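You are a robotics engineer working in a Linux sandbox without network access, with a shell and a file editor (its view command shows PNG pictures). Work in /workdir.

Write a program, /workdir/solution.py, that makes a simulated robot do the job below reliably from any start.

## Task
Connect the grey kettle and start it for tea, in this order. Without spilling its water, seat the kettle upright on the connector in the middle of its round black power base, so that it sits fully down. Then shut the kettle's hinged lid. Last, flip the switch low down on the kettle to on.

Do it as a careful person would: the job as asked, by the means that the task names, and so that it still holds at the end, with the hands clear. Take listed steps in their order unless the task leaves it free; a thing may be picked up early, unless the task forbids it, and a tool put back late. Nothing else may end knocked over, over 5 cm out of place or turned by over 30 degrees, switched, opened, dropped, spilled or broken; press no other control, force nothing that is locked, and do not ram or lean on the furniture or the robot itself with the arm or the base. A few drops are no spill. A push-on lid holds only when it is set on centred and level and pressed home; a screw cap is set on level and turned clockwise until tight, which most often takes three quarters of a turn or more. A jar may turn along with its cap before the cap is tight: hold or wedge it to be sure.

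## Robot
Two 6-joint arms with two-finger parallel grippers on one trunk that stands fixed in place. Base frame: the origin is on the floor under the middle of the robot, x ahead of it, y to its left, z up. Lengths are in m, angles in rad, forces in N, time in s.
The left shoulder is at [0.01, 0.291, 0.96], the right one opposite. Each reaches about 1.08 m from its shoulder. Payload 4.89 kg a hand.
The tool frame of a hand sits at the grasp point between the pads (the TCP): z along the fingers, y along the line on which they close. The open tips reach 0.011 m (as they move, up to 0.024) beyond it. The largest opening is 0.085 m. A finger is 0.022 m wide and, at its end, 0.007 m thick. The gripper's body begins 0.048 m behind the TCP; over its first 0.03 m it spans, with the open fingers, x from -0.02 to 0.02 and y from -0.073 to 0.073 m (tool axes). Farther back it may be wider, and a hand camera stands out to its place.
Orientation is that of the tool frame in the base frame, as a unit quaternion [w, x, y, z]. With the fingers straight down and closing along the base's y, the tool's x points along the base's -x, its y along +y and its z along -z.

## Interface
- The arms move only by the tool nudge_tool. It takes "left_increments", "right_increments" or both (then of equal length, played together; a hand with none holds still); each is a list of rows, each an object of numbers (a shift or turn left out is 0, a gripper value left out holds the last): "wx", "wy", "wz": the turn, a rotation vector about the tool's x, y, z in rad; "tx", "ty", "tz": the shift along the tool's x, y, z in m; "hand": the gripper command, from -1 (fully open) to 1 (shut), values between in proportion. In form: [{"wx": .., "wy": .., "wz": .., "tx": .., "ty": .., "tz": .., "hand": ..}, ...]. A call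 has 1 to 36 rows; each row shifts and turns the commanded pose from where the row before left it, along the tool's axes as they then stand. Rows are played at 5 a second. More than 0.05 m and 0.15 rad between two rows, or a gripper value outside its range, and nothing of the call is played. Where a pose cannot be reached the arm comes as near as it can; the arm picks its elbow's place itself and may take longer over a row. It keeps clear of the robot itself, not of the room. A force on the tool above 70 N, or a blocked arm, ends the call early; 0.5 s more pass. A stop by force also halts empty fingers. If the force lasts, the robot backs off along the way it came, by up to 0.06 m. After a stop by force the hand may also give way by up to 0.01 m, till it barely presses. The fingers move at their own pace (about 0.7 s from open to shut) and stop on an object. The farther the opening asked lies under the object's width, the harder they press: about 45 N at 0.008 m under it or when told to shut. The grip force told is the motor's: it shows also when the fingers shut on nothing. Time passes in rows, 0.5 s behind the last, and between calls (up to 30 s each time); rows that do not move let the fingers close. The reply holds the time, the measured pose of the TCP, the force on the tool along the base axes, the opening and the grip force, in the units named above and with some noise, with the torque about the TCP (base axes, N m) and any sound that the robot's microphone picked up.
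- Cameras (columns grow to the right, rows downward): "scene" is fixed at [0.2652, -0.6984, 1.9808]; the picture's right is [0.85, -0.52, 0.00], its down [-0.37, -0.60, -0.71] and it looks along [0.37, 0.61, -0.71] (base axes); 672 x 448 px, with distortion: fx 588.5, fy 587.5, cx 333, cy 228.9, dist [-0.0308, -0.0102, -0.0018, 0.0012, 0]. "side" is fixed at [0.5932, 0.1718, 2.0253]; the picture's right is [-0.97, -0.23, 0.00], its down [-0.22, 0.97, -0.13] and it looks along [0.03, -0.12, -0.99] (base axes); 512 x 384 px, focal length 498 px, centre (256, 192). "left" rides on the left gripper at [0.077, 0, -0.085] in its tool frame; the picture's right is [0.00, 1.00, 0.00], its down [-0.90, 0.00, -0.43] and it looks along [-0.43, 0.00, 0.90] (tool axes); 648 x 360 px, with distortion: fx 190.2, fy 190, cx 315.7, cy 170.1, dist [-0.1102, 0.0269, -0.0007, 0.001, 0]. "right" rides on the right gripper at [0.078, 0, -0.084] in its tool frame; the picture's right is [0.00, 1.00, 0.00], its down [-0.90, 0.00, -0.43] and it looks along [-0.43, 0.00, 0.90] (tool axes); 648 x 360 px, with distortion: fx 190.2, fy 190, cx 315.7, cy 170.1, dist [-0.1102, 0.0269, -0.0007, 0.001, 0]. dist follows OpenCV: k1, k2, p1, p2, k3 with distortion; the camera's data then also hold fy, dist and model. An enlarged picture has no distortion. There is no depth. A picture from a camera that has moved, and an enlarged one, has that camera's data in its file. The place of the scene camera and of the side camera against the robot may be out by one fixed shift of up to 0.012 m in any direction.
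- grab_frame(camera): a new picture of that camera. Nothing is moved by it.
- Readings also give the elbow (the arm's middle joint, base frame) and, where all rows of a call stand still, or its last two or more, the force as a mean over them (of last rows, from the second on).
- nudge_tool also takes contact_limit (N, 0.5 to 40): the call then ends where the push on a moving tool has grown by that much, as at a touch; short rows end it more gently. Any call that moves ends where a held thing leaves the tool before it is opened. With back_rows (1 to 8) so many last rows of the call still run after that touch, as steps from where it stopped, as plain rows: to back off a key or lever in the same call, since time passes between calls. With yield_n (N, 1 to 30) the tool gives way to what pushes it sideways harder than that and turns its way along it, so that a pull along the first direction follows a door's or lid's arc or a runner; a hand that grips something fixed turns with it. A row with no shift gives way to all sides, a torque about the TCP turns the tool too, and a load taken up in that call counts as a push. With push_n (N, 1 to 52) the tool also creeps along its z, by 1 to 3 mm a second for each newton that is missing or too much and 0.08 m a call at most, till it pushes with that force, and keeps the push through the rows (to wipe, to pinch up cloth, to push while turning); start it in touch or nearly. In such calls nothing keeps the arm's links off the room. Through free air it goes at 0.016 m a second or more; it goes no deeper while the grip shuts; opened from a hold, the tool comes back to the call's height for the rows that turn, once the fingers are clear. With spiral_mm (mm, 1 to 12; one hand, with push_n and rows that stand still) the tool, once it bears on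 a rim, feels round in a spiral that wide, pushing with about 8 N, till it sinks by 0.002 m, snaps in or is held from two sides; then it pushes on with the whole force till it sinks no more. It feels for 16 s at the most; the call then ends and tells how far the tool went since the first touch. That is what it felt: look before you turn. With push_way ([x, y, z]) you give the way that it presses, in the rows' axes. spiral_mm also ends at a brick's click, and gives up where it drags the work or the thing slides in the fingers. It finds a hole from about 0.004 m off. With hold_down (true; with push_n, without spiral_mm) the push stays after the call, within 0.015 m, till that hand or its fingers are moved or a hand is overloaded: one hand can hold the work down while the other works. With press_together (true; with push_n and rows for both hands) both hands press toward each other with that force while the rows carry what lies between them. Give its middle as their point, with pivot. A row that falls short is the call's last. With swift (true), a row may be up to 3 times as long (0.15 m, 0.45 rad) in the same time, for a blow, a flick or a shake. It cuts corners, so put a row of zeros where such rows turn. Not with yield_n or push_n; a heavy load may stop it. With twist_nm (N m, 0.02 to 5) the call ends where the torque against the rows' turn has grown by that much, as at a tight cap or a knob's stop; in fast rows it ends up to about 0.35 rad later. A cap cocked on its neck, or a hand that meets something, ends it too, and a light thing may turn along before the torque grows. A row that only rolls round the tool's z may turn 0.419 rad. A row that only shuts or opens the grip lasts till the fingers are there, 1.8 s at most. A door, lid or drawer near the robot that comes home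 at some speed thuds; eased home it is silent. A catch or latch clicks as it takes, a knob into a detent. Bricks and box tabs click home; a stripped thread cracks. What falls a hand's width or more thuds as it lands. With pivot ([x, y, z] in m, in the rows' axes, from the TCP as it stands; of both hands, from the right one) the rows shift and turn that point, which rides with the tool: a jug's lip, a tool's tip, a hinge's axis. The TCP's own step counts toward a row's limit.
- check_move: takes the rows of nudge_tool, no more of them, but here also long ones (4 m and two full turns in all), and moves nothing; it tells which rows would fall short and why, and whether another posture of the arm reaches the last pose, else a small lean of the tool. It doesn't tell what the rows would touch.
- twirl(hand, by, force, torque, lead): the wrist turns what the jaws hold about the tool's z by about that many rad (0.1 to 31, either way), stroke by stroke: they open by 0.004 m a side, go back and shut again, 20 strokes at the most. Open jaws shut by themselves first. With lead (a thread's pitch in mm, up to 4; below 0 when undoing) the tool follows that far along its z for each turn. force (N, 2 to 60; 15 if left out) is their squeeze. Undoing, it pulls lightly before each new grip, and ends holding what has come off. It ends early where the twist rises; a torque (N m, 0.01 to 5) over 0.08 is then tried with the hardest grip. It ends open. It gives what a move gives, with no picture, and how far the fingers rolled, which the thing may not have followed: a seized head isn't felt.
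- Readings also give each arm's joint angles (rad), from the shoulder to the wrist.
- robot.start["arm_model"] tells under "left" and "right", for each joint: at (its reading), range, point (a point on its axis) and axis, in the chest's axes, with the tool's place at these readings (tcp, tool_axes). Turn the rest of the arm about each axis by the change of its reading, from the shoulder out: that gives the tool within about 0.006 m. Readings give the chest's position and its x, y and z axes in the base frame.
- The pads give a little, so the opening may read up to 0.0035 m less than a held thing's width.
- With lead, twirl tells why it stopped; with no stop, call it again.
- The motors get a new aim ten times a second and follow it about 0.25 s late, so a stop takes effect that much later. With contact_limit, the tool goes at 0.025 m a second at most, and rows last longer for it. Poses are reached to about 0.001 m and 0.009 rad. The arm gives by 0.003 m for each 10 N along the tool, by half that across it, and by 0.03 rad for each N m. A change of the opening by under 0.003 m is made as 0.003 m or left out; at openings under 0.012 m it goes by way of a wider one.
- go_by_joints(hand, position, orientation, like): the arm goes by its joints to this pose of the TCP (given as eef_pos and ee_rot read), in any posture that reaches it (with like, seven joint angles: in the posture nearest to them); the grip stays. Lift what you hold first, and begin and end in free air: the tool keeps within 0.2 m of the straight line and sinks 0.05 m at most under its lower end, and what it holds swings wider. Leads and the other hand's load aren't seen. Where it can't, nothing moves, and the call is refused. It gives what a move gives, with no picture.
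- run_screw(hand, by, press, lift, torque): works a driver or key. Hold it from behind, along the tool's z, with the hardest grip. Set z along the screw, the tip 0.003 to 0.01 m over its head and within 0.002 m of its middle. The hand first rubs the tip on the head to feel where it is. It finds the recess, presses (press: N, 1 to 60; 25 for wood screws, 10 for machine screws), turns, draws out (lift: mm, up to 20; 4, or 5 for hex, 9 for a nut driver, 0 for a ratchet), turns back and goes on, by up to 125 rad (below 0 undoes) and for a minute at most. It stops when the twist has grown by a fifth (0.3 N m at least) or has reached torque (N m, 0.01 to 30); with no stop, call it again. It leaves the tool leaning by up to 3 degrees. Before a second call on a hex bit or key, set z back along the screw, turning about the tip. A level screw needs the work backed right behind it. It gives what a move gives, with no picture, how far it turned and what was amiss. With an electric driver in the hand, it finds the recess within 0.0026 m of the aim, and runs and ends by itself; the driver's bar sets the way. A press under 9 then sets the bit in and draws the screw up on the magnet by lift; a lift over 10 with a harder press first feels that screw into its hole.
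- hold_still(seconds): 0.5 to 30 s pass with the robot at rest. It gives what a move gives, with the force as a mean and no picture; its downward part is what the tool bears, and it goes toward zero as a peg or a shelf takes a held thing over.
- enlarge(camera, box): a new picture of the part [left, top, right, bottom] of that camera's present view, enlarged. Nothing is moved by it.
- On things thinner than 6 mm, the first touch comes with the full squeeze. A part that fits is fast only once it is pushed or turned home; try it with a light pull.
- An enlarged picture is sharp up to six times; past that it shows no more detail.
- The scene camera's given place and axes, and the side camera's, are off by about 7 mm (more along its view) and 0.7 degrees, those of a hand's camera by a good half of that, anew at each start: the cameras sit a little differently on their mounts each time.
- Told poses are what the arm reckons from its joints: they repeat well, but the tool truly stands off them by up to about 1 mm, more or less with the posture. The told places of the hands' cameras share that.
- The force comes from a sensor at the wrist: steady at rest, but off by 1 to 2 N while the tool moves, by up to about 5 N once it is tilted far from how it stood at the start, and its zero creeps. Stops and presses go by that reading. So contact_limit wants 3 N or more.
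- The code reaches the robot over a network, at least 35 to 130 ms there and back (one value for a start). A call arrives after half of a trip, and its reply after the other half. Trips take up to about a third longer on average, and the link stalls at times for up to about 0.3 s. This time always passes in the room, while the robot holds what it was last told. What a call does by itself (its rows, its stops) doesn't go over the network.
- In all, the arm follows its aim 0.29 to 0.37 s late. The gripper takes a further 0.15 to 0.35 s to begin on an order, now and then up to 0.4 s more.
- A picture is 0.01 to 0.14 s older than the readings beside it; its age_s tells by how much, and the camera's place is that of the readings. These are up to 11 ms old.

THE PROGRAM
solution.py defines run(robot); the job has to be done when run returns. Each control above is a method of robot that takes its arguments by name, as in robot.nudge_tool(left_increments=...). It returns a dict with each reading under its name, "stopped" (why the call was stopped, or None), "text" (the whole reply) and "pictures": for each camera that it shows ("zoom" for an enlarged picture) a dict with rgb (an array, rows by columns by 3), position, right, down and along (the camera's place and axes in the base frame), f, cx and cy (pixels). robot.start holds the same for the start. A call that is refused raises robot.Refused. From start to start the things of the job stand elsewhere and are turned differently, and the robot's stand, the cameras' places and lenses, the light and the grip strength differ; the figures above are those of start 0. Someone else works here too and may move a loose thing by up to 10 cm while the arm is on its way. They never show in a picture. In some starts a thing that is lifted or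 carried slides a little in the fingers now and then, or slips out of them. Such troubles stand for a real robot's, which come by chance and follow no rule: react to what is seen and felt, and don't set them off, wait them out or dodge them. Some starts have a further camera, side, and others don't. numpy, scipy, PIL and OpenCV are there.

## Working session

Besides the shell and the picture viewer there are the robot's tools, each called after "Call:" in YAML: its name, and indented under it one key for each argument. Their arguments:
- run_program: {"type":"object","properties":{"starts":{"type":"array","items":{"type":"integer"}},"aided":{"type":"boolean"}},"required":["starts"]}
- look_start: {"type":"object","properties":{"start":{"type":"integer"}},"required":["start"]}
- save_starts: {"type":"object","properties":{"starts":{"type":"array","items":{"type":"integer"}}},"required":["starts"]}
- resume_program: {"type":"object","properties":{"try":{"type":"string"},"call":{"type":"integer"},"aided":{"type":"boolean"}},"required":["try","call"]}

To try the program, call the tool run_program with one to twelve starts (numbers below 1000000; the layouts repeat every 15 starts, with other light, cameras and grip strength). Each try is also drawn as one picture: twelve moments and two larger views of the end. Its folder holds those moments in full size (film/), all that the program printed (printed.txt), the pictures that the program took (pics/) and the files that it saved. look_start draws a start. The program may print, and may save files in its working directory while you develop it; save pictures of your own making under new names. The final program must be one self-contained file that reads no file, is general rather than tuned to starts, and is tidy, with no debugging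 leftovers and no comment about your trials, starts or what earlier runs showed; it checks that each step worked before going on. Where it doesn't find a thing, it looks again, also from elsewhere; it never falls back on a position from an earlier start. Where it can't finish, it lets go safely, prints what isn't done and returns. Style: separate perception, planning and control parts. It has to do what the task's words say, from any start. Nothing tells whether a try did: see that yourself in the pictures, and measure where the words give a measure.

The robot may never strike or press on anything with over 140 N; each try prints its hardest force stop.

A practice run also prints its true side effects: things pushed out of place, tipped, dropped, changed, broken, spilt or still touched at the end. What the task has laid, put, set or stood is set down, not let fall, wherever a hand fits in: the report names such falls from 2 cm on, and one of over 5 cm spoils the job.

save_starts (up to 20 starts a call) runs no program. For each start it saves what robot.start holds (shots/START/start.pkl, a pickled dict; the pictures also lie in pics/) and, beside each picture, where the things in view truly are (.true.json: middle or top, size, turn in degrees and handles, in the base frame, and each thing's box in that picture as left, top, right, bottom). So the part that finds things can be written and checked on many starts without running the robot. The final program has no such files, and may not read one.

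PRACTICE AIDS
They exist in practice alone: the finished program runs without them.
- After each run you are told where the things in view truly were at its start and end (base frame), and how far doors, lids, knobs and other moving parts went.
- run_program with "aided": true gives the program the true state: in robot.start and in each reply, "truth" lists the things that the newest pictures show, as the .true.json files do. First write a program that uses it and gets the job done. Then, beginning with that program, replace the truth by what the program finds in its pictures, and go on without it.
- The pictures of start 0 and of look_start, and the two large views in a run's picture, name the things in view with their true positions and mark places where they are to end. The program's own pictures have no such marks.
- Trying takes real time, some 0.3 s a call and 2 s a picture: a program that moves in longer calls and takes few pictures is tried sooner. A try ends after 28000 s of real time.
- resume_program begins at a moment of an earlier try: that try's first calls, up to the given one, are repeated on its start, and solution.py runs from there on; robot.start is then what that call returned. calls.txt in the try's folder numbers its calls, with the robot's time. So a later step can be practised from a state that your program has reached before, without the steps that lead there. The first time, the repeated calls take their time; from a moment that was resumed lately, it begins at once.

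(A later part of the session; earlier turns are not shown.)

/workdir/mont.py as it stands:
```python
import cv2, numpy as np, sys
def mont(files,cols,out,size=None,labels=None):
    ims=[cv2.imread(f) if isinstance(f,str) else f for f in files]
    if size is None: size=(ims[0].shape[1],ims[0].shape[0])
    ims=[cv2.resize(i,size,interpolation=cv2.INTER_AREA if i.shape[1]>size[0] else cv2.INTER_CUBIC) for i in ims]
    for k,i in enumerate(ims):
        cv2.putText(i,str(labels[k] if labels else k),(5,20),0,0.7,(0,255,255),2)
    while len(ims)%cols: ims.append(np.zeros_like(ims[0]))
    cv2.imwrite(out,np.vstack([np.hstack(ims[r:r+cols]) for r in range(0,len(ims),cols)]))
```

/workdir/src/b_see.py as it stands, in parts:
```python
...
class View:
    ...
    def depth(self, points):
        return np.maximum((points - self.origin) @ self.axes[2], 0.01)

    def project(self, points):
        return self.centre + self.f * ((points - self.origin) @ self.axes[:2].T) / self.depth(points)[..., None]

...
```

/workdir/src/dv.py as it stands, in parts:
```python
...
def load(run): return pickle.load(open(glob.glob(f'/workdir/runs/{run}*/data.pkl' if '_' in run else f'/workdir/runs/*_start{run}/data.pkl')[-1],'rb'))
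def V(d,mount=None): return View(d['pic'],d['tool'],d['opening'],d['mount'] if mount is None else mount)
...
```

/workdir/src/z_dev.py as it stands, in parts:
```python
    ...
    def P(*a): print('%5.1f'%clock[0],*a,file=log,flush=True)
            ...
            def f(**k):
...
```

```bash
cd /workdir/src && cat e_job.py z_dev.py dv.py
```

```text
# ------------------------------------------------------------------------------------------------
# The job
# ------------------------------------------------------------------------------------------------

# Places for the left hand to look from: TCP (x, y, height over the worktop), heading, tilt, roll.
FRONT_STATIONS = [((0.34, 0.10, 0.48), 0, 18, 0), ((0.45, 0.22, 0.48), -60, 20, 0), ((0.40, 0.03, 0.44), 45, 30, 0)]
LANE_STATIONS = [((0.66, 0.20, 0.44), 0, 20, 0), ((0.60, 0.20, 0.44), 0, 28, 80)]
OTHER_STATIONS = [((0.52, 0.05, 0.46), 20, 35, 0), ((0.42, 0.05, 0.48), -40, 15, 0), ((0.55, 0.26, 0.46), -10, 25, 0)]


class Setback(Exception):
    """A step did not work. The hands are free and high up, so it can be tried again."""


class Stuck(Exception):
    """The hand cannot move on without dragging the kettle along."""


def station(position, heading, tilt, roll):
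    return leaning(np.add(position, WORKTOP * UP), rad(heading), rad(tilt), rad(roll))


class Job:
    def __init__(self, robot):
        self.left, self.right = Arm(robot, "left"), Arm(robot, "right")
        self.eye = Eye(robot, self.left)
        self.room = self.reach = self.lane = self.base = self.kettle = None
        self.held = self.borne = None  # while the kettle hangs on the hand: its pose in the tool's frame, its weight

    # Looking

    def views_from(self, stations):
        self.left.set_wrist(flipped=False)
        views = []
        for place in stations:
            self.left.swing(station(*place), rad(place[1] - place[3]))
            views.append(self.eye.look())
        return views

    def park(self, arm):
        y = -0.5 if arm is self.right else min(0.32, self.room.wall - 0.25)
        arm.swing(leaning((0.3, y, WORKTOP + 0.46), 0.0, 0.0), 0.0)

    def survey(self):
        """Calibrate the camera, measure the worktop's edges and take a first look for the kettle."""
        self.park(self.right)
        views = self.views_from(LANE_STATIONS + FRONT_STATIONS[::-1])
        self.eye.mount, agreeing = calibrate(views)
        if agreeing < 80:
            views = self.views_from(OTHER_STATIONS) + views
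            self.eye.mount, agreeing = calibrate(views)
        self.room = next(filter(None, map(measure_room, views[::-1])), None)
        if agreeing < 30 or self.room is None:
            raise Setback("the worktop was not made out")
        self.reach = Reach(self.left.shoulder, self.room)
        kettle, quality = search_kettle(views[-3:])
        self.kettle = kettle if quality > GOOD_FIT else None

    def find_kettle(self):
        for stations in (FRONT_STATIONS, OTHER_STATIONS):
            views = self.views_from(stations)
            kettle, quality = search_kettle(views)
            if quality < GOOD_FIT or kettle[X] > self.room.front + 0.25:
                kettle, quality = fit(KETTLE, kettle, FLOATING, views, (0.02, 0.014, 0.010, 0.006, 0.004, 0.0025))
            if quality > GOOD_FIT:
                return kettle
        raise Setback("the kettle was not found")

    def find_base(self):
        for stations in (LANE_STATIONS, OTHER_STATIONS):
            base, _ = search_base(self.views_from(stations))
            position, axes = self.reach.facing(base[:3], rad(27), 0.5)
            self.left.move((np.r_[position[:2], max(position[Z], WORKTOP + 0.39)], axes))
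            base, quality = fit(BASE, base, (X, Y), [self.eye.look(BASE, base)])
            if quality > GOOD_FIT:
                self.base, self.lane = base, measure_lane(self.eye.look(), base)
                return
        raise Setback("the power base was not found")

    def check_kettle(self, expected):
        """Measure the kettle again from where the hand is. Returns whether it is about there."""
        kettle, quality = track_kettle([self.eye.look(KETTLE, expected)], expected)
        self.kettle = kettle if quality > GOOD_FIT else None
        return self.kettle is not None

    def still_there(self, kettle):
        """Whether the kettle is seen to stand as it did."""
        seen, quality = track_kettle([self.eye.look(KETTLE, kettle)], kettle)
        return quality > GOOD_FIT and apart(seen, kettle) < 0.006 and abs(wrap(seen[YAW] - kettle[YAW])) < rad(4.5)

    def inspect(self):
        """Measure the kettle in the lane, with its tilt and its lid, from high and from low."""
        self.left.set_wrist(flipped=False)
        expected, views = self.kettle, []
        for tilt, distance in ((35, 0.50), (58, 0.46)):
            self.left.move(self.reach.facing(on_kettle(expected, 0.13 * UP), rad(tilt), distance))
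            views.append(self.eye.look(KETTLE, expected))
        kettle, quality = track_kettle(views, expected, FLOATING + (LID,))
        self.kettle = kettle if quality > GOOD_FIT else None
        if self.kettle is None:
            raise Setback("the kettle is not where it was put")
        return views

    # Turning the kettle where it stands

    def turn_kettle(self):
        goal = parking_place(self.kettle, self.room)
        for arm in (self.left, self.right):
            reach = Reach(arm.shoulder, self.room)
            if plan_turn(self.kettle, goal, reach):
                break
        else:
            raise Setback("the kettle's handle is out of reach")
        self.left.set_wrist(flipped=False)
        if arm is self.right:
            self.park(self.left)
        try:
            self.pinch_and_turn(arm, reach, goal)
        finally:
            if arm is self.right:
                self.kettle = None
                self.park(arm)

    def pinch_and_turn(self, arm, reach, goal):
        def confirm():
            seen = self.kettle
            if arm is self.left and not (self.check_kettle(seen) and apart(self.kettle, seen) < 0.015):
                raise Setback("the kettle has moved")

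        turn = plan_turn(self.kettle, goal, reach)
        hover = pinching(self.kettle, turn.descent, HIGH_HOVER, HOVER_OUT)
        arm.swing(hover, turn.descent)
        arm.grip(0.056)
        confirm()
        descent = [hover] + orbit(self.kettle, turn)
        try:
            if not arm.move(*descent[1:], speed=0.12):
                raise Setback("the hand was stopped on its way to the handle")
            confirm()
            self.pinch(arm, turn)
        except Setback:
            self.kettle = None
            arm.move(*descent[::-1], speed=0.12, opening=0.056)
            raise
        offset = arm.pose[0] - pinching(self.kettle, turn.start)[0]
        stroke = [shifted(pose, offset * (1 - i / 8) * (i < 8)) for i, pose in enumerate(turn_stroke(self.kettle, goal, turn))]
        turned = arm.play(stroke, touch=25)
        arm.grip(0.056)
        outward = -HOVER_OUT * arm.pose[1][:, 2] * [1, 1, 0] / np.sin(rad(18))
        arm.move(shifted(arm.pose, LOW_HOVER * UP + outward), shifted(arm.pose, HIGH_HOVER * UP + outward), speed=0.12)
        self.kettle = None
        if turned and arm is self.left:
            self.check_kettle(goal)

    def pinch(self, arm, turn):
        position = pinching(self.kettle, self.kettle[YAW] + np.pi)[0]
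        pose = position, pinching(self.kettle, turn.start)[1]
        if not (arm.move(shifted(pose, 0.045 * UP)) and arm.move(pose, touch=6)):
            raise Setback("the fingers met something over the handle")
        arm.grip(0.0)
        if not 0.015 < arm.opening < 0.034:
            arm.grip(0.056)
            raise Setback("the fingers missed the handle")

    # Carrying the kettle

    def hook(self, in_lane):
        """Put a finger through the handle and lift the kettle to carrying height."""
        arm, kettle = self.left, self.kettle
        arm.set_wrist(flipped=True)
        arm.grip(LOOSE.opening)
        approach = way_out(kettle)[::-1] if in_lane else way_in(kettle)
        arrived = arm.move(*approach, speed=0.15)
        if arrived and not in_lane:
            arrived = self.still_there(kettle) and arm.move(hooking(kettle, LOOSE, back=0.045), exact=True, touch=8)
        if not (arrived and arm.move(hooking(kettle, LOOSE), exact=True, touch=5)):
            self.kettle = None
            arm.move(*approach[::-1], speed=0.1)
            raise Setback("the finger did not get through the handle")
        arm.tare()
        arm.move(hooking(kettle, SNUG), speed=0.03, opening=SNUG.opening)
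        self.held = compose(inverse(arm.pose), compose(pose_of(kettle), (SETTLING, np.eye(3))))
        arm.move(shifted(arm.aim, (max(CARRY_HEIGHT - kettle[Z], 0.01) + 0.006) * UP), speed=0.03)
        self.check_hold()

    def hanging(self):
        return state_of(compose(self.left.pose, self.held), self.kettle[LID])

    def check_hold(self):
        """Make sure that the hand bears the kettle."""
        self.left.rest()
        self.borne = self.left.weight()
        if self.borne < 6:
            self.let_go(self.hanging())
            raise Setback("the kettle is not on the hand")

    def carry_to(self, state, speed):
        """Returns whether the kettle got there. It is levelled again after each stop on the way."""
        def go(goal, **options):
            return self.left.move(compose(pose_of(goal), inverse(self.held)), exact=True, **options)

        for _ in range(5):
            if go(state, speed=speed, touch=20):
                return True
            now = self.hanging()
            go(upright(now[X], now[Y], max(now[Z], state[Z]), now[YAW]), speed=0.04)
            self.check_hold()
        return False

    def carry_along(self, route):
        """Returns how many of the route's states were reached."""
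        for done, state in enumerate(route):
            if not self.carry_to(state, speed=0.05):
                return done
            self.check_hold()
        return len(route)

    def sink(self, kettle, bearing):
        """Go down in small steps till the hand bears no more than so much. Returns the kettle's state."""
        arm = self.left
        height = arm.pose[0][Z]
        for _ in range(40):
            if arm.weight() < bearing:
                break
            arm.move(shifted(arm.aim, -0.002 * UP))
        return upright(kettle[X], kettle[Y], kettle[Z] + arm.pose[0][Z] - height, kettle[YAW], kettle[LID])

    def feel_for_dish(self, goal):
        """Lower the kettle till it touches, at the goal and else round it. Returns its state in the dish, or None."""
        for aside in ((0, 0), (0, 0.007), (0, -0.007), (0, 0), (0.006, 0), (-0.006, 0)):
            over = upright(*on_kettle(goal, np.r_[aside, BASE_HEIGHT + WORKTOP + 0.006 - SEAT]), goal[YAW])
            for _ in range(4):
                self.carry_to(over, speed=0.02)
                if apart(self.hanging(), over) < 0.0015 and tilt_of(self.hanging()) < rad(0.5):
                    break
            self.check_hold()
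            touched = self.sink(self.hanging(), self.borne - 4)
            if -0.007 < touched[Z] - SEAT < 0.003:
                return touched
            self.carry_to(upright(touched[X], touched[Y], over[Z], touched[YAW]), speed=0.02)
        return None

    def let_go(self, kettle):
        """Take the finger out of the resting kettle's handle, giving way where it rubs, and go up."""
        arm, self.held, self.kettle = self.left, None, None
        for _ in range(10):
            if not arm.move(hooking(kettle, LOOSE), speed=0.02, exact=True, opening=LOOSE.opening):
                continue
            push = arm.load()[0]
            clear, beside, above = way_out(kettle)
            if np.linalg.norm(push) > 3.5:
                kettle[:3] += 0.003 * push / np.linalg.norm(push)
            elif arm.move(clear, beside, touch=5):
                arm.unloaded = None
                arm.move(above, speed=0.15)
                return
            else:
                kettle[Z] -= 0.003
        raise Stuck("the finger does not come out of the handle")

    def set_down(self, kettle):
        resting = self.sink(kettle, 4)
        self.let_go(resting.copy())
        return resting

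    def put_back(self, route):
        """Carry the kettle back along its route and stand it on the worktop."""
        now = self.hanging()
        if self.carry_along([upright(now[X], now[Y], CARRY_HEIGHT, now[YAW])] + route[::-1]) > len(route):
            self.carry_to(upright(route[0][X], route[0][Y], WORKTOP + 0.008, route[0][YAW]), speed=0.02)
        self.set_down(self.hanging())

    def carry_to_base(self):
        self.find_base()
        goal = upright(self.base[X], self.base[Y], SEAT, seating_yaw(self.base, self.lane))
        self.hook(in_lane=False)
        route = carry_route(self.kettle, goal, self.room)
        done = self.carry_along(route)
        touched = self.feel_for_dish(goal) if done == len(route) else None
        if touched is None:
            self.put_back(route[:max(done, 1)])
            raise Setback("the kettle did not go down into the base")
        self.kettle = self.set_down(touched)
        self.inspect()

    def carry_off_base(self):
        start = self.kettle
        self.hook(in_lane=True)
        self.put_back(carry_route(parking_place(start, self.room), start, self.room))

    # The three steps; each returns whether its result was seen, and is repeated if it was not

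    def seat_kettle(self):
        if self.room is None:
            self.survey()
        if self.kettle is None:
            self.kettle = self.find_kettle()
        if self.base is not None and apart(self.kettle, self.base) < 0.13:
            self.inspect()
            if not is_seated(self.kettle, self.base):
                self.carry_off_base()
        elif not self.reach.can_hook(self.kettle):
            self.turn_kettle()
        else:
            self.carry_to_base()
        return self.kettle is not None and self.base is not None and is_seated(self.kettle, self.base)

    def shut_lid(self, force):
        arm = self.left
        arm.grip(0.0)
        if self.kettle is None:
            self.kettle = self.find_kettle()
            self.inspect()
        tilt = self.reach.least_tilt(lambda tilt: touching(knob_top(self.kettle) + 0.03 * UP, 0.0, tilt), rad(52))
        if self.kettle[LID] > rad(20):
            knob, outward = knob_top(self.kettle), unit(self.kettle[YAW])
            before = touching(knob + 0.03 * outward, 0.0, tilt)
            arm.move(before)
            arm.move(shifted(before, -0.075 * outward), touch=12)
            arm.rest(1.5)
            arm.move(shifted(before, 0.03 * UP))
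            self.inspect()
        if self.kettle[LID] < rad(20):
            knob = touching(knob_top(self.kettle), 0.0, tilt)
            arm.move(shifted(knob, 0.05 * UP), shifted(knob, 0.008 * UP))
            arm.move(shifted(knob, -0.018 * UP), speed=0.007, touch=force)
            arm.move(shifted(knob, 0.05 * UP), speed=0.1)
            self.inspect()
        return lid_is_shut(self.kettle)

    def switch_on(self, force):
        arm = self.left
        if self.kettle is None:
            self.kettle = self.find_kettle()
            self.inspect()
        heading = np.clip(wrap(self.kettle[YAW] + SWITCH_BEARING + np.pi), rad(-8), rad(20))
        paddle = touching(paddle_top(self.kettle), heading, rad(32))
        above = shifted(paddle, [-0.06, 0.0, 0.26])
        arm.move(above, shifted(paddle, 0.05 * UP), shifted(paddle, 0.012 * UP), speed=0.15)
        arm.move(shifted(paddle, -(0.008 + 0.0002 * force) * UP), speed=0.01, touch=force)
        arm.move(shifted(paddle, 0.05 * UP), above, speed=0.15)
        return any([lamp_is_lit(view, self.kettle) for view in self.inspect()])

    def clear_hands(self):
        if self.held is not None:
            self.set_down(self.hanging())
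        if not self.left.flipped:
            self.left.swing(POINTING[0], 0.0)


def attempt(tries):
    """Run the tries in turn till one reports success."""
    for one_try in tries:
        try:
            if one_try():
                return True
        except Setback as setback:
            print("Setback:", setback)
    return False


def run(robot):
    job = Job(robot)
    steps = [("seat the kettle on its base", [job.seat_kettle] * 12),
             ("shut the lid", [lambda force=force: job.shut_lid(force) for force in (20, 30, 40, 40)]),
             ("switch the kettle on", [lambda force=force: job.switch_on(force) for force in (18, 24, 32)])]
    try:
        try:
            while steps and attempt(steps[0][1]):
                steps.pop(0)
        except robot.Refused as refusal:
            print("The robot refused a move:", refusal)
        job.clear_hands()
    except (Stuck, robot.Refused) as trouble:
        print("The hand is not clear:", trouble)
    print("Not done: " + "; ".join(name for name, _ in steps) if steps else "The kettle is seated, shut and on.")


# ---- dev wrapper
import pickle, time
_run = run
def run(robot):
    TT = {}; DATA = []; clock = [0.0]
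    def tk():
        if 'kettle' not in TT: return None
        A=[[0.0315,0,0.098],[0.1248,0,0.113]];B=[TT['kettle']['centre'],TT['kettle']['handles'][0]]
        if 'kettle lid' in TT: A.append([0.0615,0,0.199]);B.append(TT['kettle lid']['pivot'])
        if 'kettle switch' in TT: A.append([0.036,-0.0624,0.022]);B.append(TT['kettle switch']['pivot'])
        A=np.array(A);B=np.array(B)
        R=yawed(rad(TT['kettle']['yaw'])) if len(A)<3 else Rotation.align_vectors(B-B.mean(0),A-A.mean(0))[0].as_matrix()
        return state_of((B.mean(0)-R@A.mean(0),R),rad(TT.get('kettle lid',{}).get('now',82)))
    def fs(s): return 'None' if s is None else '[%.1f %.1f %.1f|%.1f %.1f %.1f|%.1f]'%(*(s[:3]*1e3),*np.degrees([wrap(s[3]),*s[4:]]))
    def err(s): 
        t=tk(); return '' if s is None or t is None else ' err'+fs(s-t)
    log=open('log.txt','w')
    def P(*a): print('%5.1f'%clock[0],*a,file=log,flush=True)
    class R:
        Refused=robot.Refused; start=robot.start
        def __getattr__(s,n):
            def f(**k):
                r=getattr(robot,n)(**k); clock[0]=r.get('t',clock[0])
                new={t['name']:t for t in r.get('truth',[])}
                if 'kettle' in new: TT.pop('kettle lid',0); TT.pop('kettle switch',0)
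                TT.update(new)
                if r.get('stopped'): P('   stop:',r['stopped'][:100],'F',r.get('left_contact_force'))
                for l in r['text'].split('\n'):
                    if any(w in l for w in('sound','short','heard','click','thud')): P('   text:',l[:160])
                return r
            return f
    G=globals()
    _look=Eye.look
    def look(s,*a,**k):
        v=_look(s,*a,**k); DATA.append(dict(pic=dict(rgb=v.rgb.astype(np.uint8),position=v.told_origin,right=v.told_axes[0],down=v.told_axes[1],along=v.told_axes[2],f=v.f,cx=v.centre[0],cy=v.centre[1]),tool=v.tool,opening=s.arm.opening,mount=s.mount,truth=tk(),tag=stack[-1],t=clock[0],expect=a[1] if a else None,base=TT.get('kettle base',{}).get('centre'))); v.n=len(DATA)-1; return v
    Eye.look=look; stack=['']; depth=[0]
    def wrapf(n,show):
        f=G[n]
        def g(*a,**k):
            depth[0]+=1; r=f(*a,**k); depth[0]-=1
            if not depth[0]: P('  ',n,show(r,a))
            return r
        G[n]=g
    kq=lambda r,a:fs(r[0])+' q%.2f'%r[1]+err(r[0])+' #%d'%(len(DATA)-1)
    bq=lambda r,a:'%s q%.2f err %s'%((r[0][:2]*1e3).round(1),r[1],((r[0][:2]-TT['kettle base']['centre'][:2])*1e3).round(1) if 'kettle base' in TT else '')
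    wrapf('search_kettle',kq); wrapf('track_kettle',kq); wrapf('search_base',bq); wrapf('fit',lambda r,a:bq(r,a) if a[0] is BASE else kq(r,a))
    wrapf('calibrate',lambda r,a:'%s n%d'%((r[0]*1e3).round(1),r[1])); wrapf('measure_room',lambda r,a:np.round(r,3) if r else r); wrapf('measure_lane',lambda r,a:np.round(r,3))
    wrapf('seating_yaw',lambda r,a:np.degrees(r).round()); wrapf('plan_turn',lambda r,a:r and np.degrees(r).round()); wrapf('lamp_is_lit',lambda r,a:r)
    for n in [n for n in vars(Job) if not n.startswith('_') and n not in('hanging','carry_to','views_from')]:
        def mk(n,f):
            def g(s,*a,**k):
                stack.append(n)
                if n not in('check_hold','check_kettle','still_there','sink','set_down','carry_along','seat_kettle','pinch','park','turn_kettle'): P(n)
                try: r=f(s,*a,**k)
                except Setback as e: P('   !!',n,e); raise
                finally: stack.pop()
                if n=='check_hold':
                    if 'truth' in robot.start: R().enlarge(camera='left',box=[100,100,200,200])
                    P('     blind',fs(s.hanging()),err(s.hanging()),'w%.1f'%s.borne,s.left.opening,(np.cross(s.left.load()[0],s.left.load()[1])/s.borne**2@s.left.pose[1]*1e3).round())
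                if n=='sink':
                    if 'truth' in robot.start: R().enlarge(camera='left',box=[100,100,200,200])
                    P('   foot',fs(r),'true',fs(tk()),'F',s.left.load()[0].round(1))
                if n=='let_go': P('   left at',fs(tk()))
                if n=='pinch': P('   width',a[0].opening)
                return r
            return g
        setattr(Job,n,mk(n,getattr(Job,n)))
    try: _run(R())
    finally: pickle.dump(DATA,open('data.pkl','wb'))
import sys; sys.path.append('/workdir'); sys.path.append('/workdir/src')
from core import *
import pickle,glob
from mont import mont
np.set_printoptions(precision=2,suppress=True,linewidth=160)
def load(run): return pickle.load(open(glob.glob(f'/workdir/runs/{run}*/data.pkl' if '_' in run else f'/workdir/runs/*_start{run}/data.pkl')[-1],'rb'))
def V(d,mount=None): return View(d['pic'],d['tool'],d['opening'],d['mount'] if mount is None else mount)
def fs(s): return '[%5.1f %5.1f %5.1f|%5.1f %5.1f %5.1f|%5.1f]'%(*(s[:3]*1e3),*np.degrees([wrap(s[3]),*s[4:]]))
def draw(v,model,state,col=(0,255,0),img=None,gain=1.0):
    im=np.clip(v.rgb*gain,0,255).astype(np.uint8)[:,:,::-1].copy() if img is None else img
    o=Outline(model,state,v,0.003)
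    for p in v.project(o.points): cv2.circle(im,(int(p[0]),int(p[1])),1,col,-1)
    return im
```

View /workdir/view/cord3.png

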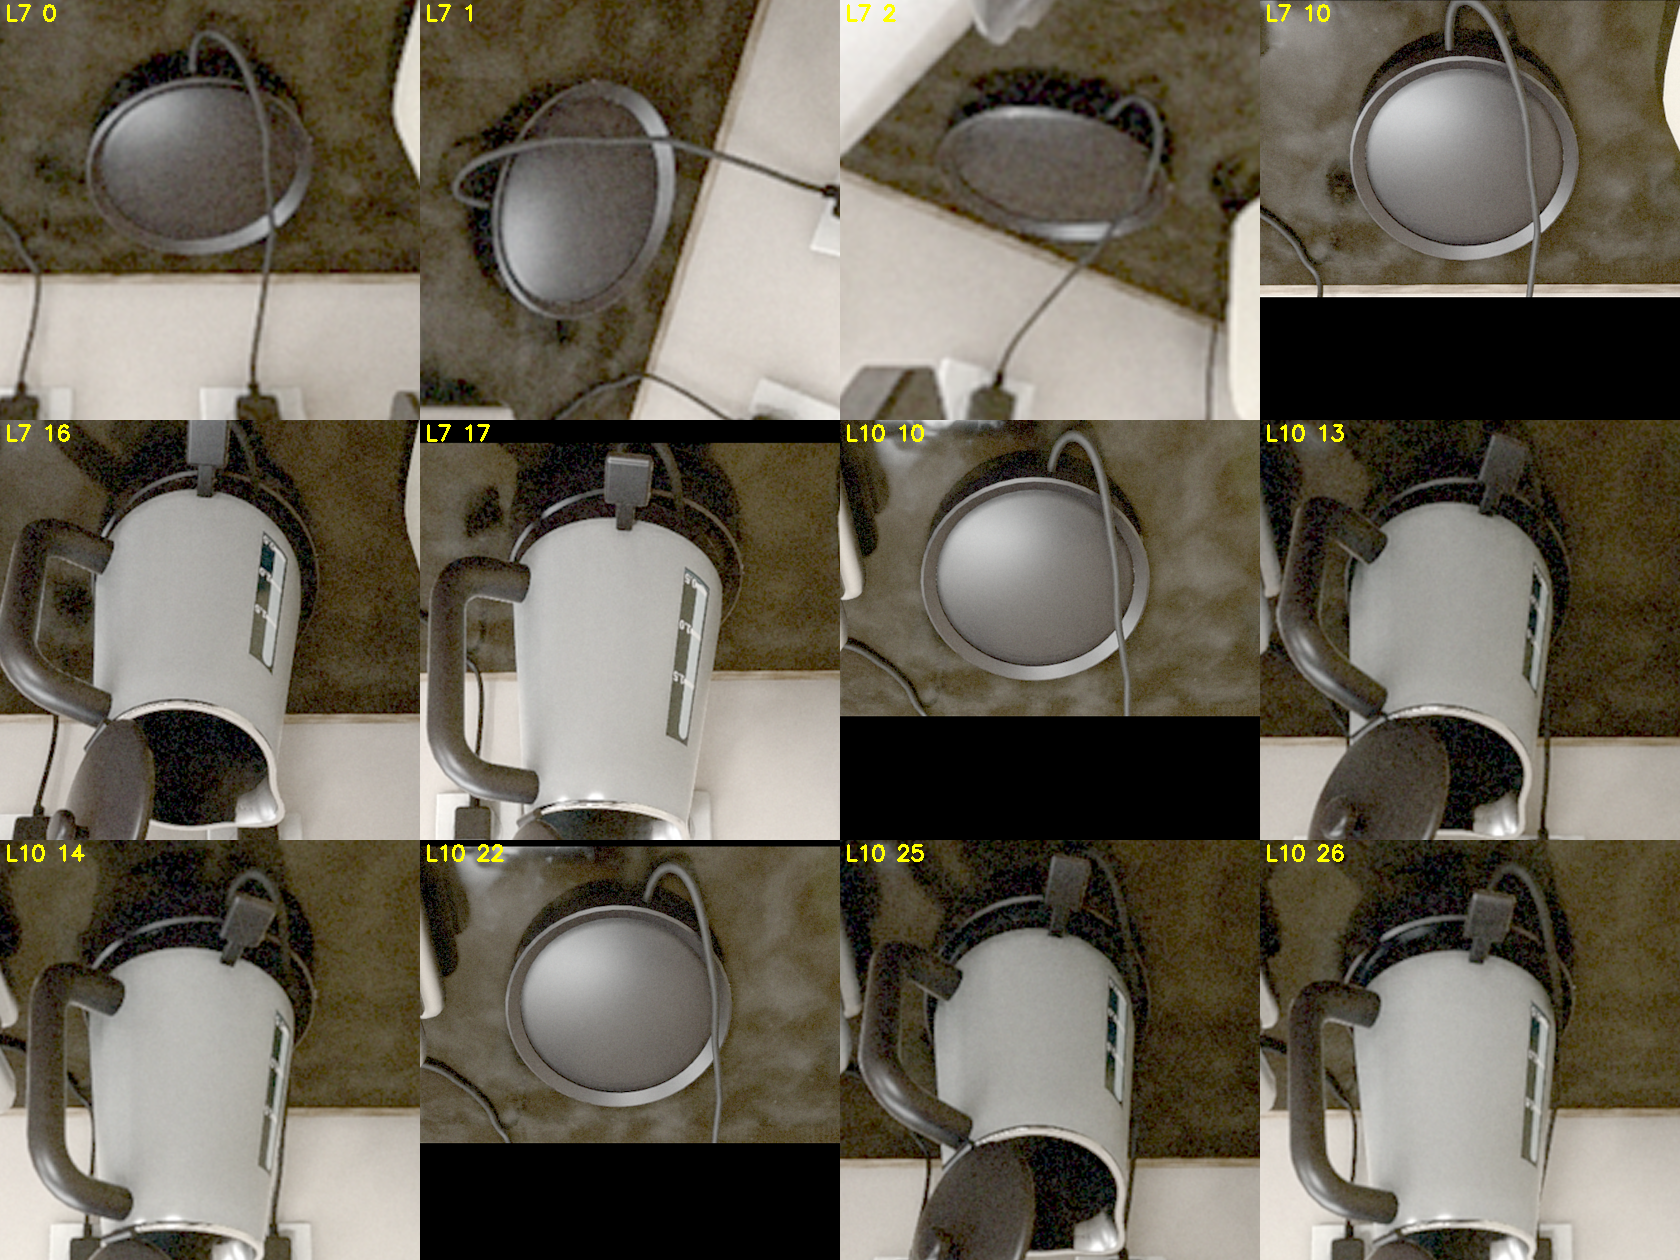

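```bash
cd /workdir && ls runs | tail -30; ls dev; cat dev/ds.py | head -60; cat mont.py
```

```text
012_start18
012_start19
012_start20
012_start21
012_start22
012_start23
012_start24
012_start25
012_start27
013_start26
013_start28
013_start29
014_start41
015_start131
015_start132
015_start133
016_start135
016_start136
016_start137
016_start138
016_start139
016_start140
017_start135
018_start137
019_start135
019_start137
019_start142
019_start143
019_start144
019_start145
S.pkl
base.py
cal.py
calib.pkl
ds.py
e1.py
e2.py
e3.py
e4.py
lib.py
p_head.py
p_see.py
rect.py
shape.py
t1.py
tri.py
from lib import *
import glob,json
def survey(i):
    f=sorted(glob.glob(f'../runs/01[23]_start{15+i}/data.pkl'))[-1]
    d={x['tag']:x for x in pickle.load(open(f,'rb'))}
    T={}
    for x in d.values():
        for t in x['truth']: T[t['name']]=t
    return d,T
import cv2, numpy as np, sys
def mont(files,cols,out,size=None,labels=None):
    ims=[cv2.imread(f) if isinstance(f,str) else f for f in files]
    if size is None: size=(ims[0].shape[1],ims[0].shape[0])
    ims=[cv2.resize(i,size,interpolation=cv2.INTER_AREA if i.shape[1]>size[0] else cv2.INTER_CUBIC) for i in ims]
    for k,i in enumerate(ims):
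        cv2.putText(i,str(labels[k] if labels else k),(5,20),0,0.7,(0,255,255),2)
    while len(ims)%cols: ims.append(np.zeros_like(ims[0]))
    cv2.imwrite(out,np.vstack([np.hstack(ims[r:r+cols]) for r in range(0,len(ims),cols)]))
```

```bash
cd /workdir/src && cat > t_cord.py <<'EOF'
from dv import *
D=load('019_start142')
for i,d in enumerate(D): print(i,d['tag'],round(d['t'],1),d['tool'][0].round(3),d['base'], d['mount'].round(4) if i in (0,10) else '')
m=D[10]['mount']
ims=[]
for i in (0,1,10):
    v=V(D[i],m); b=np.array([0.95,0.255,0.92])
    c=v.project(b); s=0.2*v.f/v.depth(b)
    k=600/(2*s)
    M=np.array([[k,0,300-k*c[0]],[0,k,300-k*c[1]]])
    im=cv2.warpAffine(np.clip((v.rgb/255)**0.6*255,0,255).astype(np.uint8)[:,:,::-1],M,(600,600),flags=cv2.INTER_CUBIC)
    for g in range(0,600,50):
        cv2.line(im,(g,0),(g,6),(0,255,0)); cv2.line(im,(0,g),(6,g),(0,255,0))
    ims.append(im); print(i,k,c,v.origin)
mont(ims,3,'/workdir/view/c4.png')
EOF
python t_cord.py
```

```text
0 survey 7.3 [0.66 0.2  1.34] [0.95, 0.255, 0.911] [0. 0. 0. 0. 0. 0.]
1 survey 11.9 [0.6  0.2  1.34] [0.95, 0.255, 0.911] 
2 survey 18.3 [0.4  0.03 1.34] [0.95, 0.255, 0.911] 
3 survey 24.1 [0.45 0.22 1.38] [0.95, 0.255, 0.911] 
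4 survey 28.2 [0.34 0.1  1.38] [0.95, 0.255, 0.911] 
5 check_kettle 36.5 [ 0.48 -0.06  1.25] [0.95, 0.255, 0.911] 
6 check_kettle 40.8 [ 0.48 -0.06  1.13] [0.95, 0.255, 0.911] 
7 check_kettle 55.8 [ 0.42 -0.04  1.25] [0.95, 0.255, 0.911] 
8 find_base 60.1 [0.66 0.2  1.34] [0.95, 0.255, 0.911] 
9 find_base 64.7 [0.6  0.2  1.34] [0.95, 0.255, 0.911] 
10 find_base 69.3 [0.78 0.26 1.29] [0.95, 0.255, 0.911] [-0.  0.  0. -0.  0.  0.]
11 find_base 70.6 [0.78 0.26 1.29] [0.95, 0.255, 0.911] 
12 still_there 84.9 [0.33 0.01 1.05] [0.95, 0.255, 0.911] 
13 find_kettle 187.0 [0.34 0.1  1.38] [0.955, 0.256, 0.911] 
14 find_kettle 191.0 [0.45 0.22 1.38] [0.955, 0.256, 0.911] 
15 find_kettle 197.1 [0.4  0.03 1.34] [0.955, 0.256, 0.911] 
16 inspect 203.2 [0.74 0.24 1.41] [0.955, 0.256, 0.911] 
17 inspect 206.4 [0.65 0.24 1.27] [0.955, 0.256, 0.911] 
18 find_kettle 229.2 [0.34 0.1  1.38] [0.955, 0.256, 0.911] 
19 find_kettle 233.2 [0.45 0.22 1.38] [0.955, 0.256, 0.911] 
20 find_kettle 239.3 [0.4  0.03 1.34] [0.955, 0.256, 0.911] 
21 inspect 245.4 [0.74 0.24 1.41] [0.955, 0.256, 0.911] 
22 inspect 248.6 [0.65 0.24 1.27] [0.955, 0.256, 0.911] 
23 find_kettle 271.5 [0.34 0.1  1.38] [0.955, 0.256, 0.911] 
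24 find_kettle 275.5 [0.45 0.22 1.38] [0.955, 0.256, 0.911] 
25 find_kettle 281.7 [0.4  0.03 1.34] [0.955, 0.256, 0.911] 
26 inspect 287.7 [0.74 0.25 1.41] [0.955, 0.256, 0.911] 
27 inspect 291.0 [0.65 0.24 1.27] [0.955, 0.256, 0.911] 
28 find_kettle 313.9 [0.34 0.1  1.38] [0.955, 0.256, 0.911] 
29 find_kettle 317.9 [0.45 0.22 1.38] [0.955, 0.256, 0.911] 
30 find_kettle 323.9 [0.4  0.03 1.34] [0.955, 0.256, 0.911] 
31 inspect 330.2 [0.74 0.24 1.41] [0.955, 0.256, 0.911] 
32 inspect 333.4 [0.65 0.24 1.27] [0.955, 0.256, 0.911] 
33 find_kettle 356.3 [0.34 0.1  1.38] [0.955, 0.256, 0.911] 
34 find_kettle 360.3 [0.45 0.22 1.38] [0.955, 0.256, 0.911] 
35 find_kettle 366.3 [0.4  0.03 1.34] [0.955, 0.256, 0.911] 
36 inspect 372.4 [0.74 0.24 1.41] [0.955, 0.256, 0.911] 
37 inspect 375.7 [0.65 0.24 1.27] [0.955, 0.256, 0.911] 
38 find_kettle 398.6 [0.34 0.1  1.38] [0.955, 0.256, 0.911] 
39 find_kettle 402.7 [0.45 0.22 1.38] [0.955, 0.256, 0.911] 
40 find_kettle 408.7 [0.4  0.03 1.34] [0.955, 0.256, 0.911] 
41 inspect 414.8 [0.74 0.24 1.41] [0.955, 0.256, 0.911] 
42 inspect 418.1 [0.65 0.24 1.27] [0.955, 0.256, 0.911] 
43 find_kettle 441.0 [0.34 0.1  1.38] [0.955, 0.256, 0.911] 
44 find_kettle 445.1 [0.45 0.22 1.38] [0.955, 0.256, 0.911] 
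45 find_kettle 451.1 [0.4  0.03 1.34] [0.955, 0.256, 0.911] 
46 inspect 457.2 [0.74 0.24 1.41] [0.955, 0.256, 0.911] 
47 inspect 460.4 [0.65 0.24 1.27] [0.955, 0.256, 0.911] 
48 find_kettle 483.4 [0.34 0.1  1.38] [0.955, 0.256, 0.911] 
49 find_kettle 487.4 [0.45 0.22 1.38] [0.955, 0.256, 0.911] 
50 find_kettle 493.5 [0.4  0.03 1.34] [0.955, 0.256, 0.911] 
51 inspect 499.5 [0.74 0.25 1.41] [0.955, 0.256, 0.911] 
52 inspect 502.7 [0.65 0.24 1.27] [0.955, 0.256, 0.911] 
53 find_kettle 525.6 [0.34 0.1  1.38] [0.955, 0.256, 0.911] 
54 find_kettle 529.6 [0.45 0.22 1.38] [0.955, 0.256, 0.911] 
55 find_kettle 535.6 [0.4  0.03 1.34] [0.955, 0.256, 0.911] 
56 inspect 541.7 [0.74 0.24 1.41] [0.955, 0.256, 0.911] 
57 inspect 544.9 [0.65 0.24 1.27] [0.955, 0.256, 0.911] 
58 find_kettle 567.6 [0.34 0.1  1.38] [0.955, 0.256, 0.911] 
59 find_kettle 571.7 [0.45 0.22 1.38] [0.955, 0.256, 0.911] 
60 find_kettle 577.7 [0.4  0.03 1.34] [0.955, 0.256, 0.911] 
61 inspect 583.8 [0.74 0.24 1.41] [0.955, 0.256, 0.911] 
62 inspect 587.0 [0.65 0.24 1.27] [0.955, 0.256, 0.911] 
0 3.491860420192537 [346.49 228.46] [0.56 0.2  1.39]
1 3.304396530087799 [376.6  151.02] [0.55 0.28 1.41]
10 0.9963139404963498 [322.74 209.79] [0.68 0.26 1.33]
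```

View /workdir/view/c4.png

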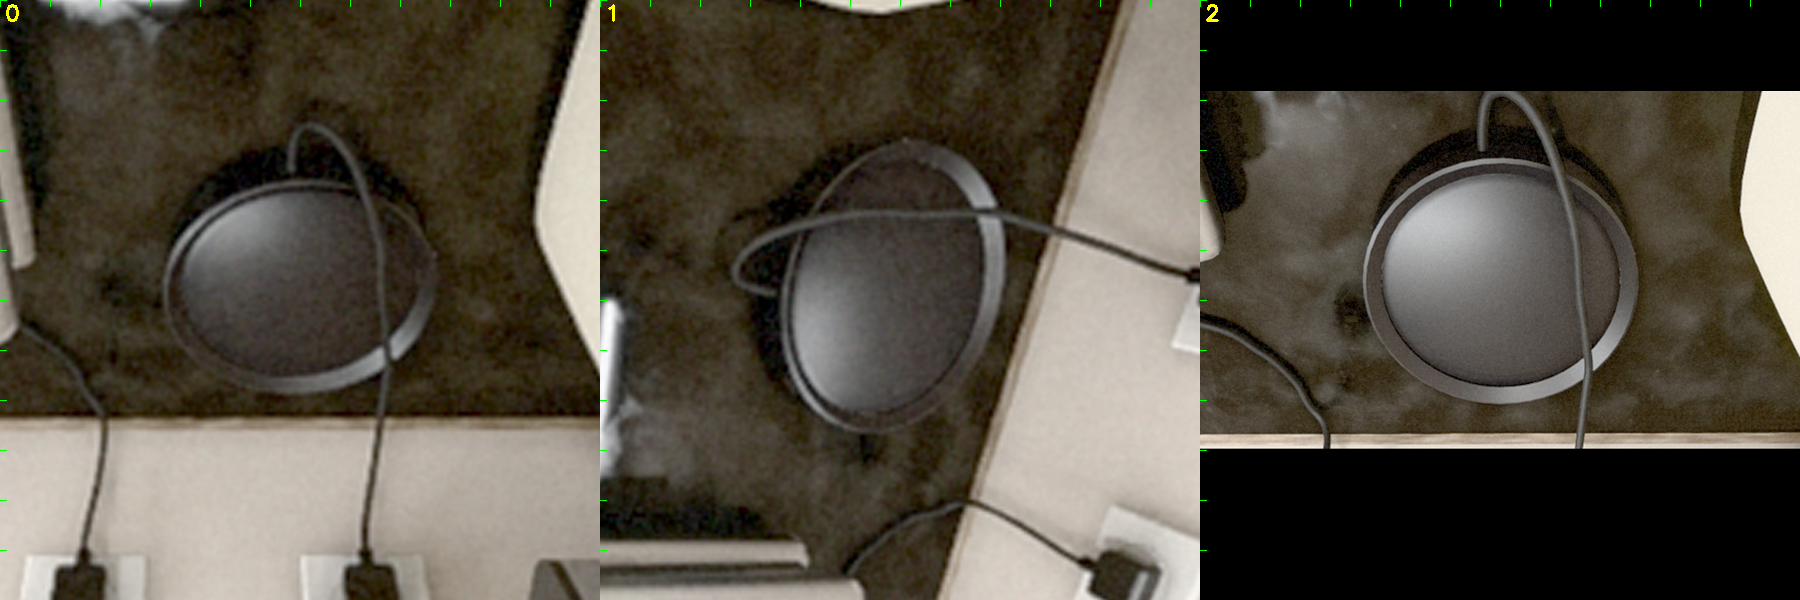

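```bash
cd /workdir/src && cat > t_cord2.py <<'EOF'
from dv import *
D=load('019_start142'); m=D[10]['mount']; b=np.array([0.95,0.255,0.92])
pl={0:[(292,170),(291,148),(297,130),(310,124),(330,133),(350,160),(366,195),(378,240),(383,290),(387,340),(386,375),(380,420),(372,490),(365,548)],
    1:[(175,294),(150,290),(136,275),(145,255),(170,240),(210,224),(260,216),(320,214),(370,212),(410,218),(460,233),(520,255),(585,275)],
    10:[(282,150),(282,115),(290,98),(300,95),(320,103),(340,128),(357,165),(369,210),(375,260),(382,320),(388,365),(385,410),(379,448)]}
def rays(i):
    v=V(D[i],m); c=v.project(b); s=0.2*v.f/v.depth(b); k=600/(2*s)
    p=np.array(pl[i],float); 
    from scipy.interpolate import splprep,splev
    t,_=splprep(p.T,s=0); p=np.array(splev(np.linspace(0,1,400),t)).T
    p=(p-300)/k+c+0.5/k
    return v,p
v0,p0=rays(0); v1,p1=rays(1); v2,p2=rays(10)
for q in p2[::20]:
    r=(q-v2.centre)/v2.f@v2.axes[:2]+v2.axes[2]
    zs=np.arange(0.9,1.1,0.0005); P=v2.origin+r*((zs-v2.origin[2])/r[2])[:,None]
    d1=np.linalg.norm(v1.project(P)[:,None]-p1,axis=2).min(1); d0=np.linalg.norm(v0.project(P)[:,None]-p0,axis=2).min(1)
    j=(d1+0.5*d0).argmin(); print(((P[j]-[0.95,0.255,0.9])*1e3).round(), d1[j].round(1),d0[j].round(1))
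EOF
python t_cord2.py
```

```text
[-89.  -9.   8.] 0.2 0.7
[-97.  -9.   0.] 1.0 0.2
[-110.   -7.    0.] 0.2 0.6
[-115.    3.    0.] 0.1 1.0
[-116.   14.   17.] 0.1 0.7
[-114.   21.   33.] 0.1 0.1
[-107.   26.   40.] 0.0 0.3
[-97.  32.  41.] 0.1 0.4
[-87.  36.  43.] 0.0 0.4
[-75.  39.  44.] 0.0 0.2
[-62.  42.  43.] 0.0 0.1
[-47.  45.  41.] 0.0 0.4
[-30.  48.  36.] 0.1 0.8
[-12.  51.  33.] 0.1 0.9
[ 6. 54. 31.] 0.0 1.0
[16. 57. 40.] 0.2 0.3
[25. 59. 52.] 0.1 0.6
[29. 58. 70.] 0.0 1.5
[41. 57. 78.] 0.0 1.7
[62. 57. 76.] 0.2 1.1
```

```bash
cd /workdir && sed -n 1,75p runs/019_start142/calls.txt | cut -c1-110; head -40 runs/019_start142/log.txt; cat shots/7/*scene*.true.json 2>/dev/null | head -0; ls shots/7
```

```text
1 3.4 s nudge_tool
2 6.2 s nudge_tool
3 7.3 s hold_still
4 7.4 s enlarge
5 10.8 s nudge_tool
6 11.9 s hold_still
7 12.0 s enlarge
8 17.2 s nudge_tool
9 18.3 s hold_still
10 18.4 s enlarge
11 23.0 s nudge_tool
12 24.1 s hold_still
13 24.2 s enlarge
14 27.1 s nudge_tool
15 28.2 s hold_still
16 28.3 s enlarge
17 33.8 s nudge_tool
18 35.4 s nudge_tool
19 36.5 s hold_still
20 36.6 s enlarge
21 39.7 s nudge_tool
22 40.8 s hold_still
23 40.9 s enlarge
24 42.4 s nudge_tool
25 45.0 s nudge_tool
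26 46.6 s nudge_tool
27 49.9 s nudge_tool
28 51.5 s nudge_tool
29 54.7 s nudge_tool
30 55.8 s hold_still
31 55.9 s enlarge
32 59.0 s nudge_tool
33 60.1 s hold_still
34 60.2 s enlarge
35 63.6 s nudge_tool
36 64.7 s hold_still
37 64.8 s enlarge
38 68.2 s nudge_tool
39 69.3 s hold_still
40 69.4 s enlarge
41 70.6 s hold_still
42 70.7 s enlarge
43 74.3 s nudge_tool
44 78.4 s go_by_joints
45 79.4 s nudge_tool
46 83.8 s nudge_tool
47 84.9 s hold_still
48 85.0 s enlarge
49 88.8 s nudge_tool
50 91.3 s nudge_tool
51 93.0 s hold_still
52 95.2 s nudge_tool
53 97.9 s nudge_tool
54 99.0 s hold_still
55 99.2 s enlarge
56 100.5 s nudge_tool
57 101.7 s hold_still
58 101.8 s enlarge
59 109.7 s nudge_tool
60 110.8 s hold_still
61 110.9 s enlarge
62 116.3 s nudge_tool
63 117.5 s hold_still
64 117.6 s enlarge
65 131.0 s nudge_tool
66 132.1 s hold_still
67 132.2 s enlarge
68 134.0 s nudge_tool
69 136.5 s nudge_tool
70 137.6 s hold_still
71 137.7 s enlarge
72 139.1 s nudge_tool
73 141.7 s nudge_tool
74 141.8 s enlarge
75 143.4 s nudge_tool
  0.0 survey
 28.2    calibrate [-1.1  2.7  1.  -2.2  3.7  1.2] n343
 28.2    measure_room [0.34  0.592]
 28.2    search_kettle [472.9 71.3 900.0|-86.4 0.0 0.0|82.0] q0.81 err[-0.1 0.5 0.1|-0.0 0.1 -0.0|0.0] #4
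 28.2    plan_turn [94. 94. 60.]
 28.2 pinch_and_turn
 28.2    plan_turn [94. 94. 60.]
 36.5    track_kettle [473.4 72.2 900.0|-86.3 0.0 0.0|82.0] q0.98 err[0.5 1.3 0.1|0.1 0.1 -0.0|0.0] #5
 40.8    track_kettle [473.5 72.3 900.0|-86.2 0.0 0.0|82.0] q0.95 err[0.6 1.4 0.1|0.1 0.1 -0.0|0.0] #6
 46.6    width 0.0238
 55.8    track_kettle [482.2 72.7 900.0|-118.1 0.0 0.0|82.0] q0.96 err[1.1 0.9 0.1|-0.2 -0.1 -0.2|0.2] #7
 55.8 carry_to_base
 55.8 find_base
 64.7    search_base [945.6 255.1] q0.62 err [-4.4  0.1]
 69.3    fit [947.8 255.2] q0.98 err [-2.2  0.2]
 70.6    measure_lane [0.397 0.081]
 70.6    seating_yaw -124.0
 70.6 hook
 84.9    track_kettle [482.4 71.8 900.0|-119.5 0.0 0.0|82.0] q0.82 err[1.3 0.1 0.1|-1.6 -0.1 -0.2|0.2] #12
 99.0      blind [481.1 73.4 946.6|-118.0 0.6 -0.5|82.0]  err[2.2 2.5 1.0|-0.6 0.7 -0.9|0.2] w13.7 0.0511 [-60. -86.  -6.]
101.7      blind [481.5 73.2 939.9|-118.0 0.0 0.1|82.0]  err[2.0 2.0 0.6|-0.6 0.4 -1.0|0.2] w13.5 0.0511 [-57. -87.  -4.]
110.8      blind [482.8 254.8 940.4|-104.0 -0.1 -0.2|82.0]  err[2.1 1.9 0.6|-1.1 0.8 -0.8|0.2] w13.8 0.0511 [-56. -86.  -8.]
117.5      blind [630.8 256.1 939.4|-123.8 0.3 0.4|82.0]  err[-1.2 3.2 0.1|0.0 0.7 -0.4|0.2] w13.1 0.0511 [-63. -89.   1.]
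132.1      blind [948.9 253.2 938.9|-124.3 -0.3 -0.2|82.0]  err[11.0 -4.6 0.2|-3.7 -0.9 -2.6|0.2] w12.0 0.0511 [-72. -86.  -0.]
132.1 feel_for_dish
137.6      blind [947.9 255.8 928.7|-124.1 0.1 -0.1|82.0]  err[-0.1 3.0 0.6|-0.4 0.8 -0.2|0.1] w11.6 0.0515 [-47. -78.   1.]
141.7    stop: stopped in row 3 (left hand): the held thing left the tool; the commanded pose is now the measured o F [-0.5, -4.5, -3.8]
141.7    foot [947.9 255.8 923.6|-124.1 0.0 0.0|82.0] true [947.3 252.5 922.7|-122.4 -0.8 -0.3|81.8] F [ 0.1 -1.8 -4.7]
146.5      blind [953.2 250.8 928.0|-124.0 -0.2 0.3|82.0]  err[7.8 -3.3 0.1|-3.8 -0.4 -1.0|0.2] w11.2 0.0508 [-60. -83.  -1.]
152.2    foot [953.2 250.8 921.2|-124.0 0.0 0.0|82.0] true [949.0 255.6 922.5|-120.7 1.0 0.4|81.8] F [-0.4 -0.6 -7. ]
158.0 let_go
160.6    stop: stopped in row 1 (left hand): the held thing left the tool; the commanded pose is now the measured o F [-0.1, -2.9, -4.7]
165.1    stop: stopped in row 3 (left hand): the force on the tool changed by as much as was asked; the commanded p F [0.5, -2.8, -4.2]
177.6    left at [945.2 250.8 921.0|-123.1 3.3 2.1|81.8]
177.6    !! check_hold the kettle is not on the hand
177.6    !! feel_for_dish the kettle is not on the hand
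177.6    !! carry_to_base the kettle is not on the hand
177.6    !! seat_kettle the kettle is not on the hand
177.6 find_kettle
197.1    search_kettle [970.9 251.3 900.0|21.3 0.0 0.0|0.0] q0.35 err[25.7 0.5 -21.0|144.4 -3.3 -2.1|-81.8] #15
pics
start.pkl
```

```bash
cd /workdir && ls shots/7/pics; python - <<'EOF'
import json
for f in ['shots/7/pics/000_scene.true.json']:
    try:
        for t in json.load(open(f)): print(t)
    except Exception as e: print(e)
EOF
ls runs/019_start142 runs/019_start142/film
```

```text
000_left.json
000_left.png
000_left.true.json
000_right.json
000_right.png
000_right.true.json
000_scene.json
000_scene.png
000_scene.true.json
000_side.json
000_side.png
000_side.true.json
time_s
things
runs/019_start142:
calls.txt
data.pkl
film
film.png
log.txt
pics
printed.txt
solution.py

runs/019_start142/film:
00_0s.png
01_23s.png
02_45s.png
03_78s.png
04_110s.png
05_146s.png
06_187s.png
07_238s.png
08_303s.png
09_402s.png
10_503s.png
11_600s.png
```

Call:
look_start:
  start: 7

```text
t: 0.0
left_eef_pos: [0.3469, 0.1747, 1.2871]
left_ee_rot: [0.0, 0.0, 1.0, 0.0]
left_contact_force: [0.0, 0.0, 0.0]
left_wrist_torque: [0.0, 0.0, 0.0]
left_width: 0.0853
left_grip_force: 0.0
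left_joint angles: [0.344, -0.251, 0.0, 1.41, 1.157, 1.571, 0.344]
left_elbow: [-0.0421, 0.4489, 1.3719]
right_eef_pos: [0.3714, -0.1121, 1.3323]
right_ee_rot: [0.0, 0.0, 1.0, 0.0]
right_contact_force: [0.0, 0.0, 0.0]
right_wrist_torque: [0.0, 0.0, 0.0]
right_width: 0.0853
right_grip_force: 0.1
right_joint angles: [0.468, -0.061, 0.0, 1.126, 1.065, 1.571, 0.469]
right_elbow: [0.0339, -0.4251, 1.384]
chest position: [0.0, -0.0, 0.9599]
chest axes: [[1.0, -0.0002, 0.0], [0.0002, 1.0, 0.0], [0.0, 0.0, 1.0]]
pictures: runs/020_start7/pics/000_scene.png, runs/020_start7/pics/000_right.png, runs/020_start7/pics/000_left.png, runs/020_start7/pics/000_side.png
```

View /workdir/runs/020_start7/pics/000_scene.png

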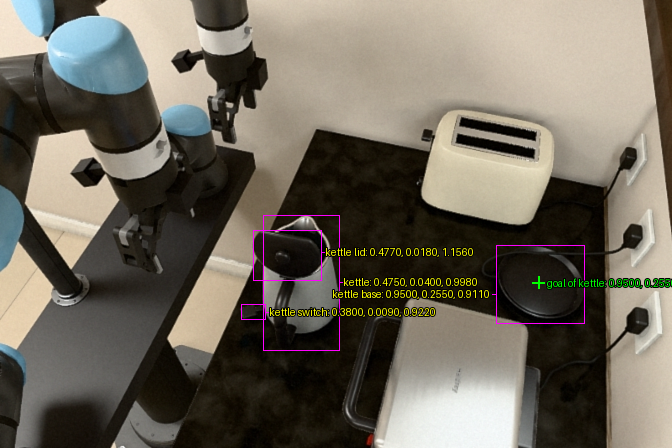

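```bash
cd /workdir && python - <<'EOF'
import json
for t in json.load(open('shots/7/pics/000_scene.true.json'))['things']: print(t)
EOF
```

```text
{'name': 'kettle', 'centre': [0.475, 0.04, 0.998], 'size': [0.219, 0.156, 0.196], 'yaw': -86.0, 'tilt': 0, 'foot_top_z': [0.9, 1.096], 'handles': [[0.481, -0.054, 1.013]], 'box': [263, 215, 339, 350]}
{'name': 'kettle base', 'centre': [0.95, 0.255, 0.911], 'size': [0.179, 0.179, 0.023], 'yaw': 96.0, 'tilt': 0, 'foot_top_z': [0.9, 0.923], 'box': [496, 245, 584, 323]}
{'name': 'kettle lid', 'centre': [0.477, 0.018, 1.156], 'handles': [[0.478, -0.003, 1.176]], 'moves': 'turns', 'axis': [1.0, 0.06, 0.0], 'pivot': [0.477, 0.01, 1.099], 'now': 82.0, 'shut_open': [0.0, 82.0], 'box': [253, 230, 321, 280]}
{'name': 'kettle switch', 'centre': [0.38, 0.009, 0.922], 'handles': [[0.376, 0.007, 0.926]], 'moves': 'turns', 'axis': [0.55, -0.83, 0.0], 'pivot': [0.413, 0.031, 0.922], 'now': 0.0, 'shut_open': [0.0, 14.0], 'box': [241, 304, 265, 319]}
```

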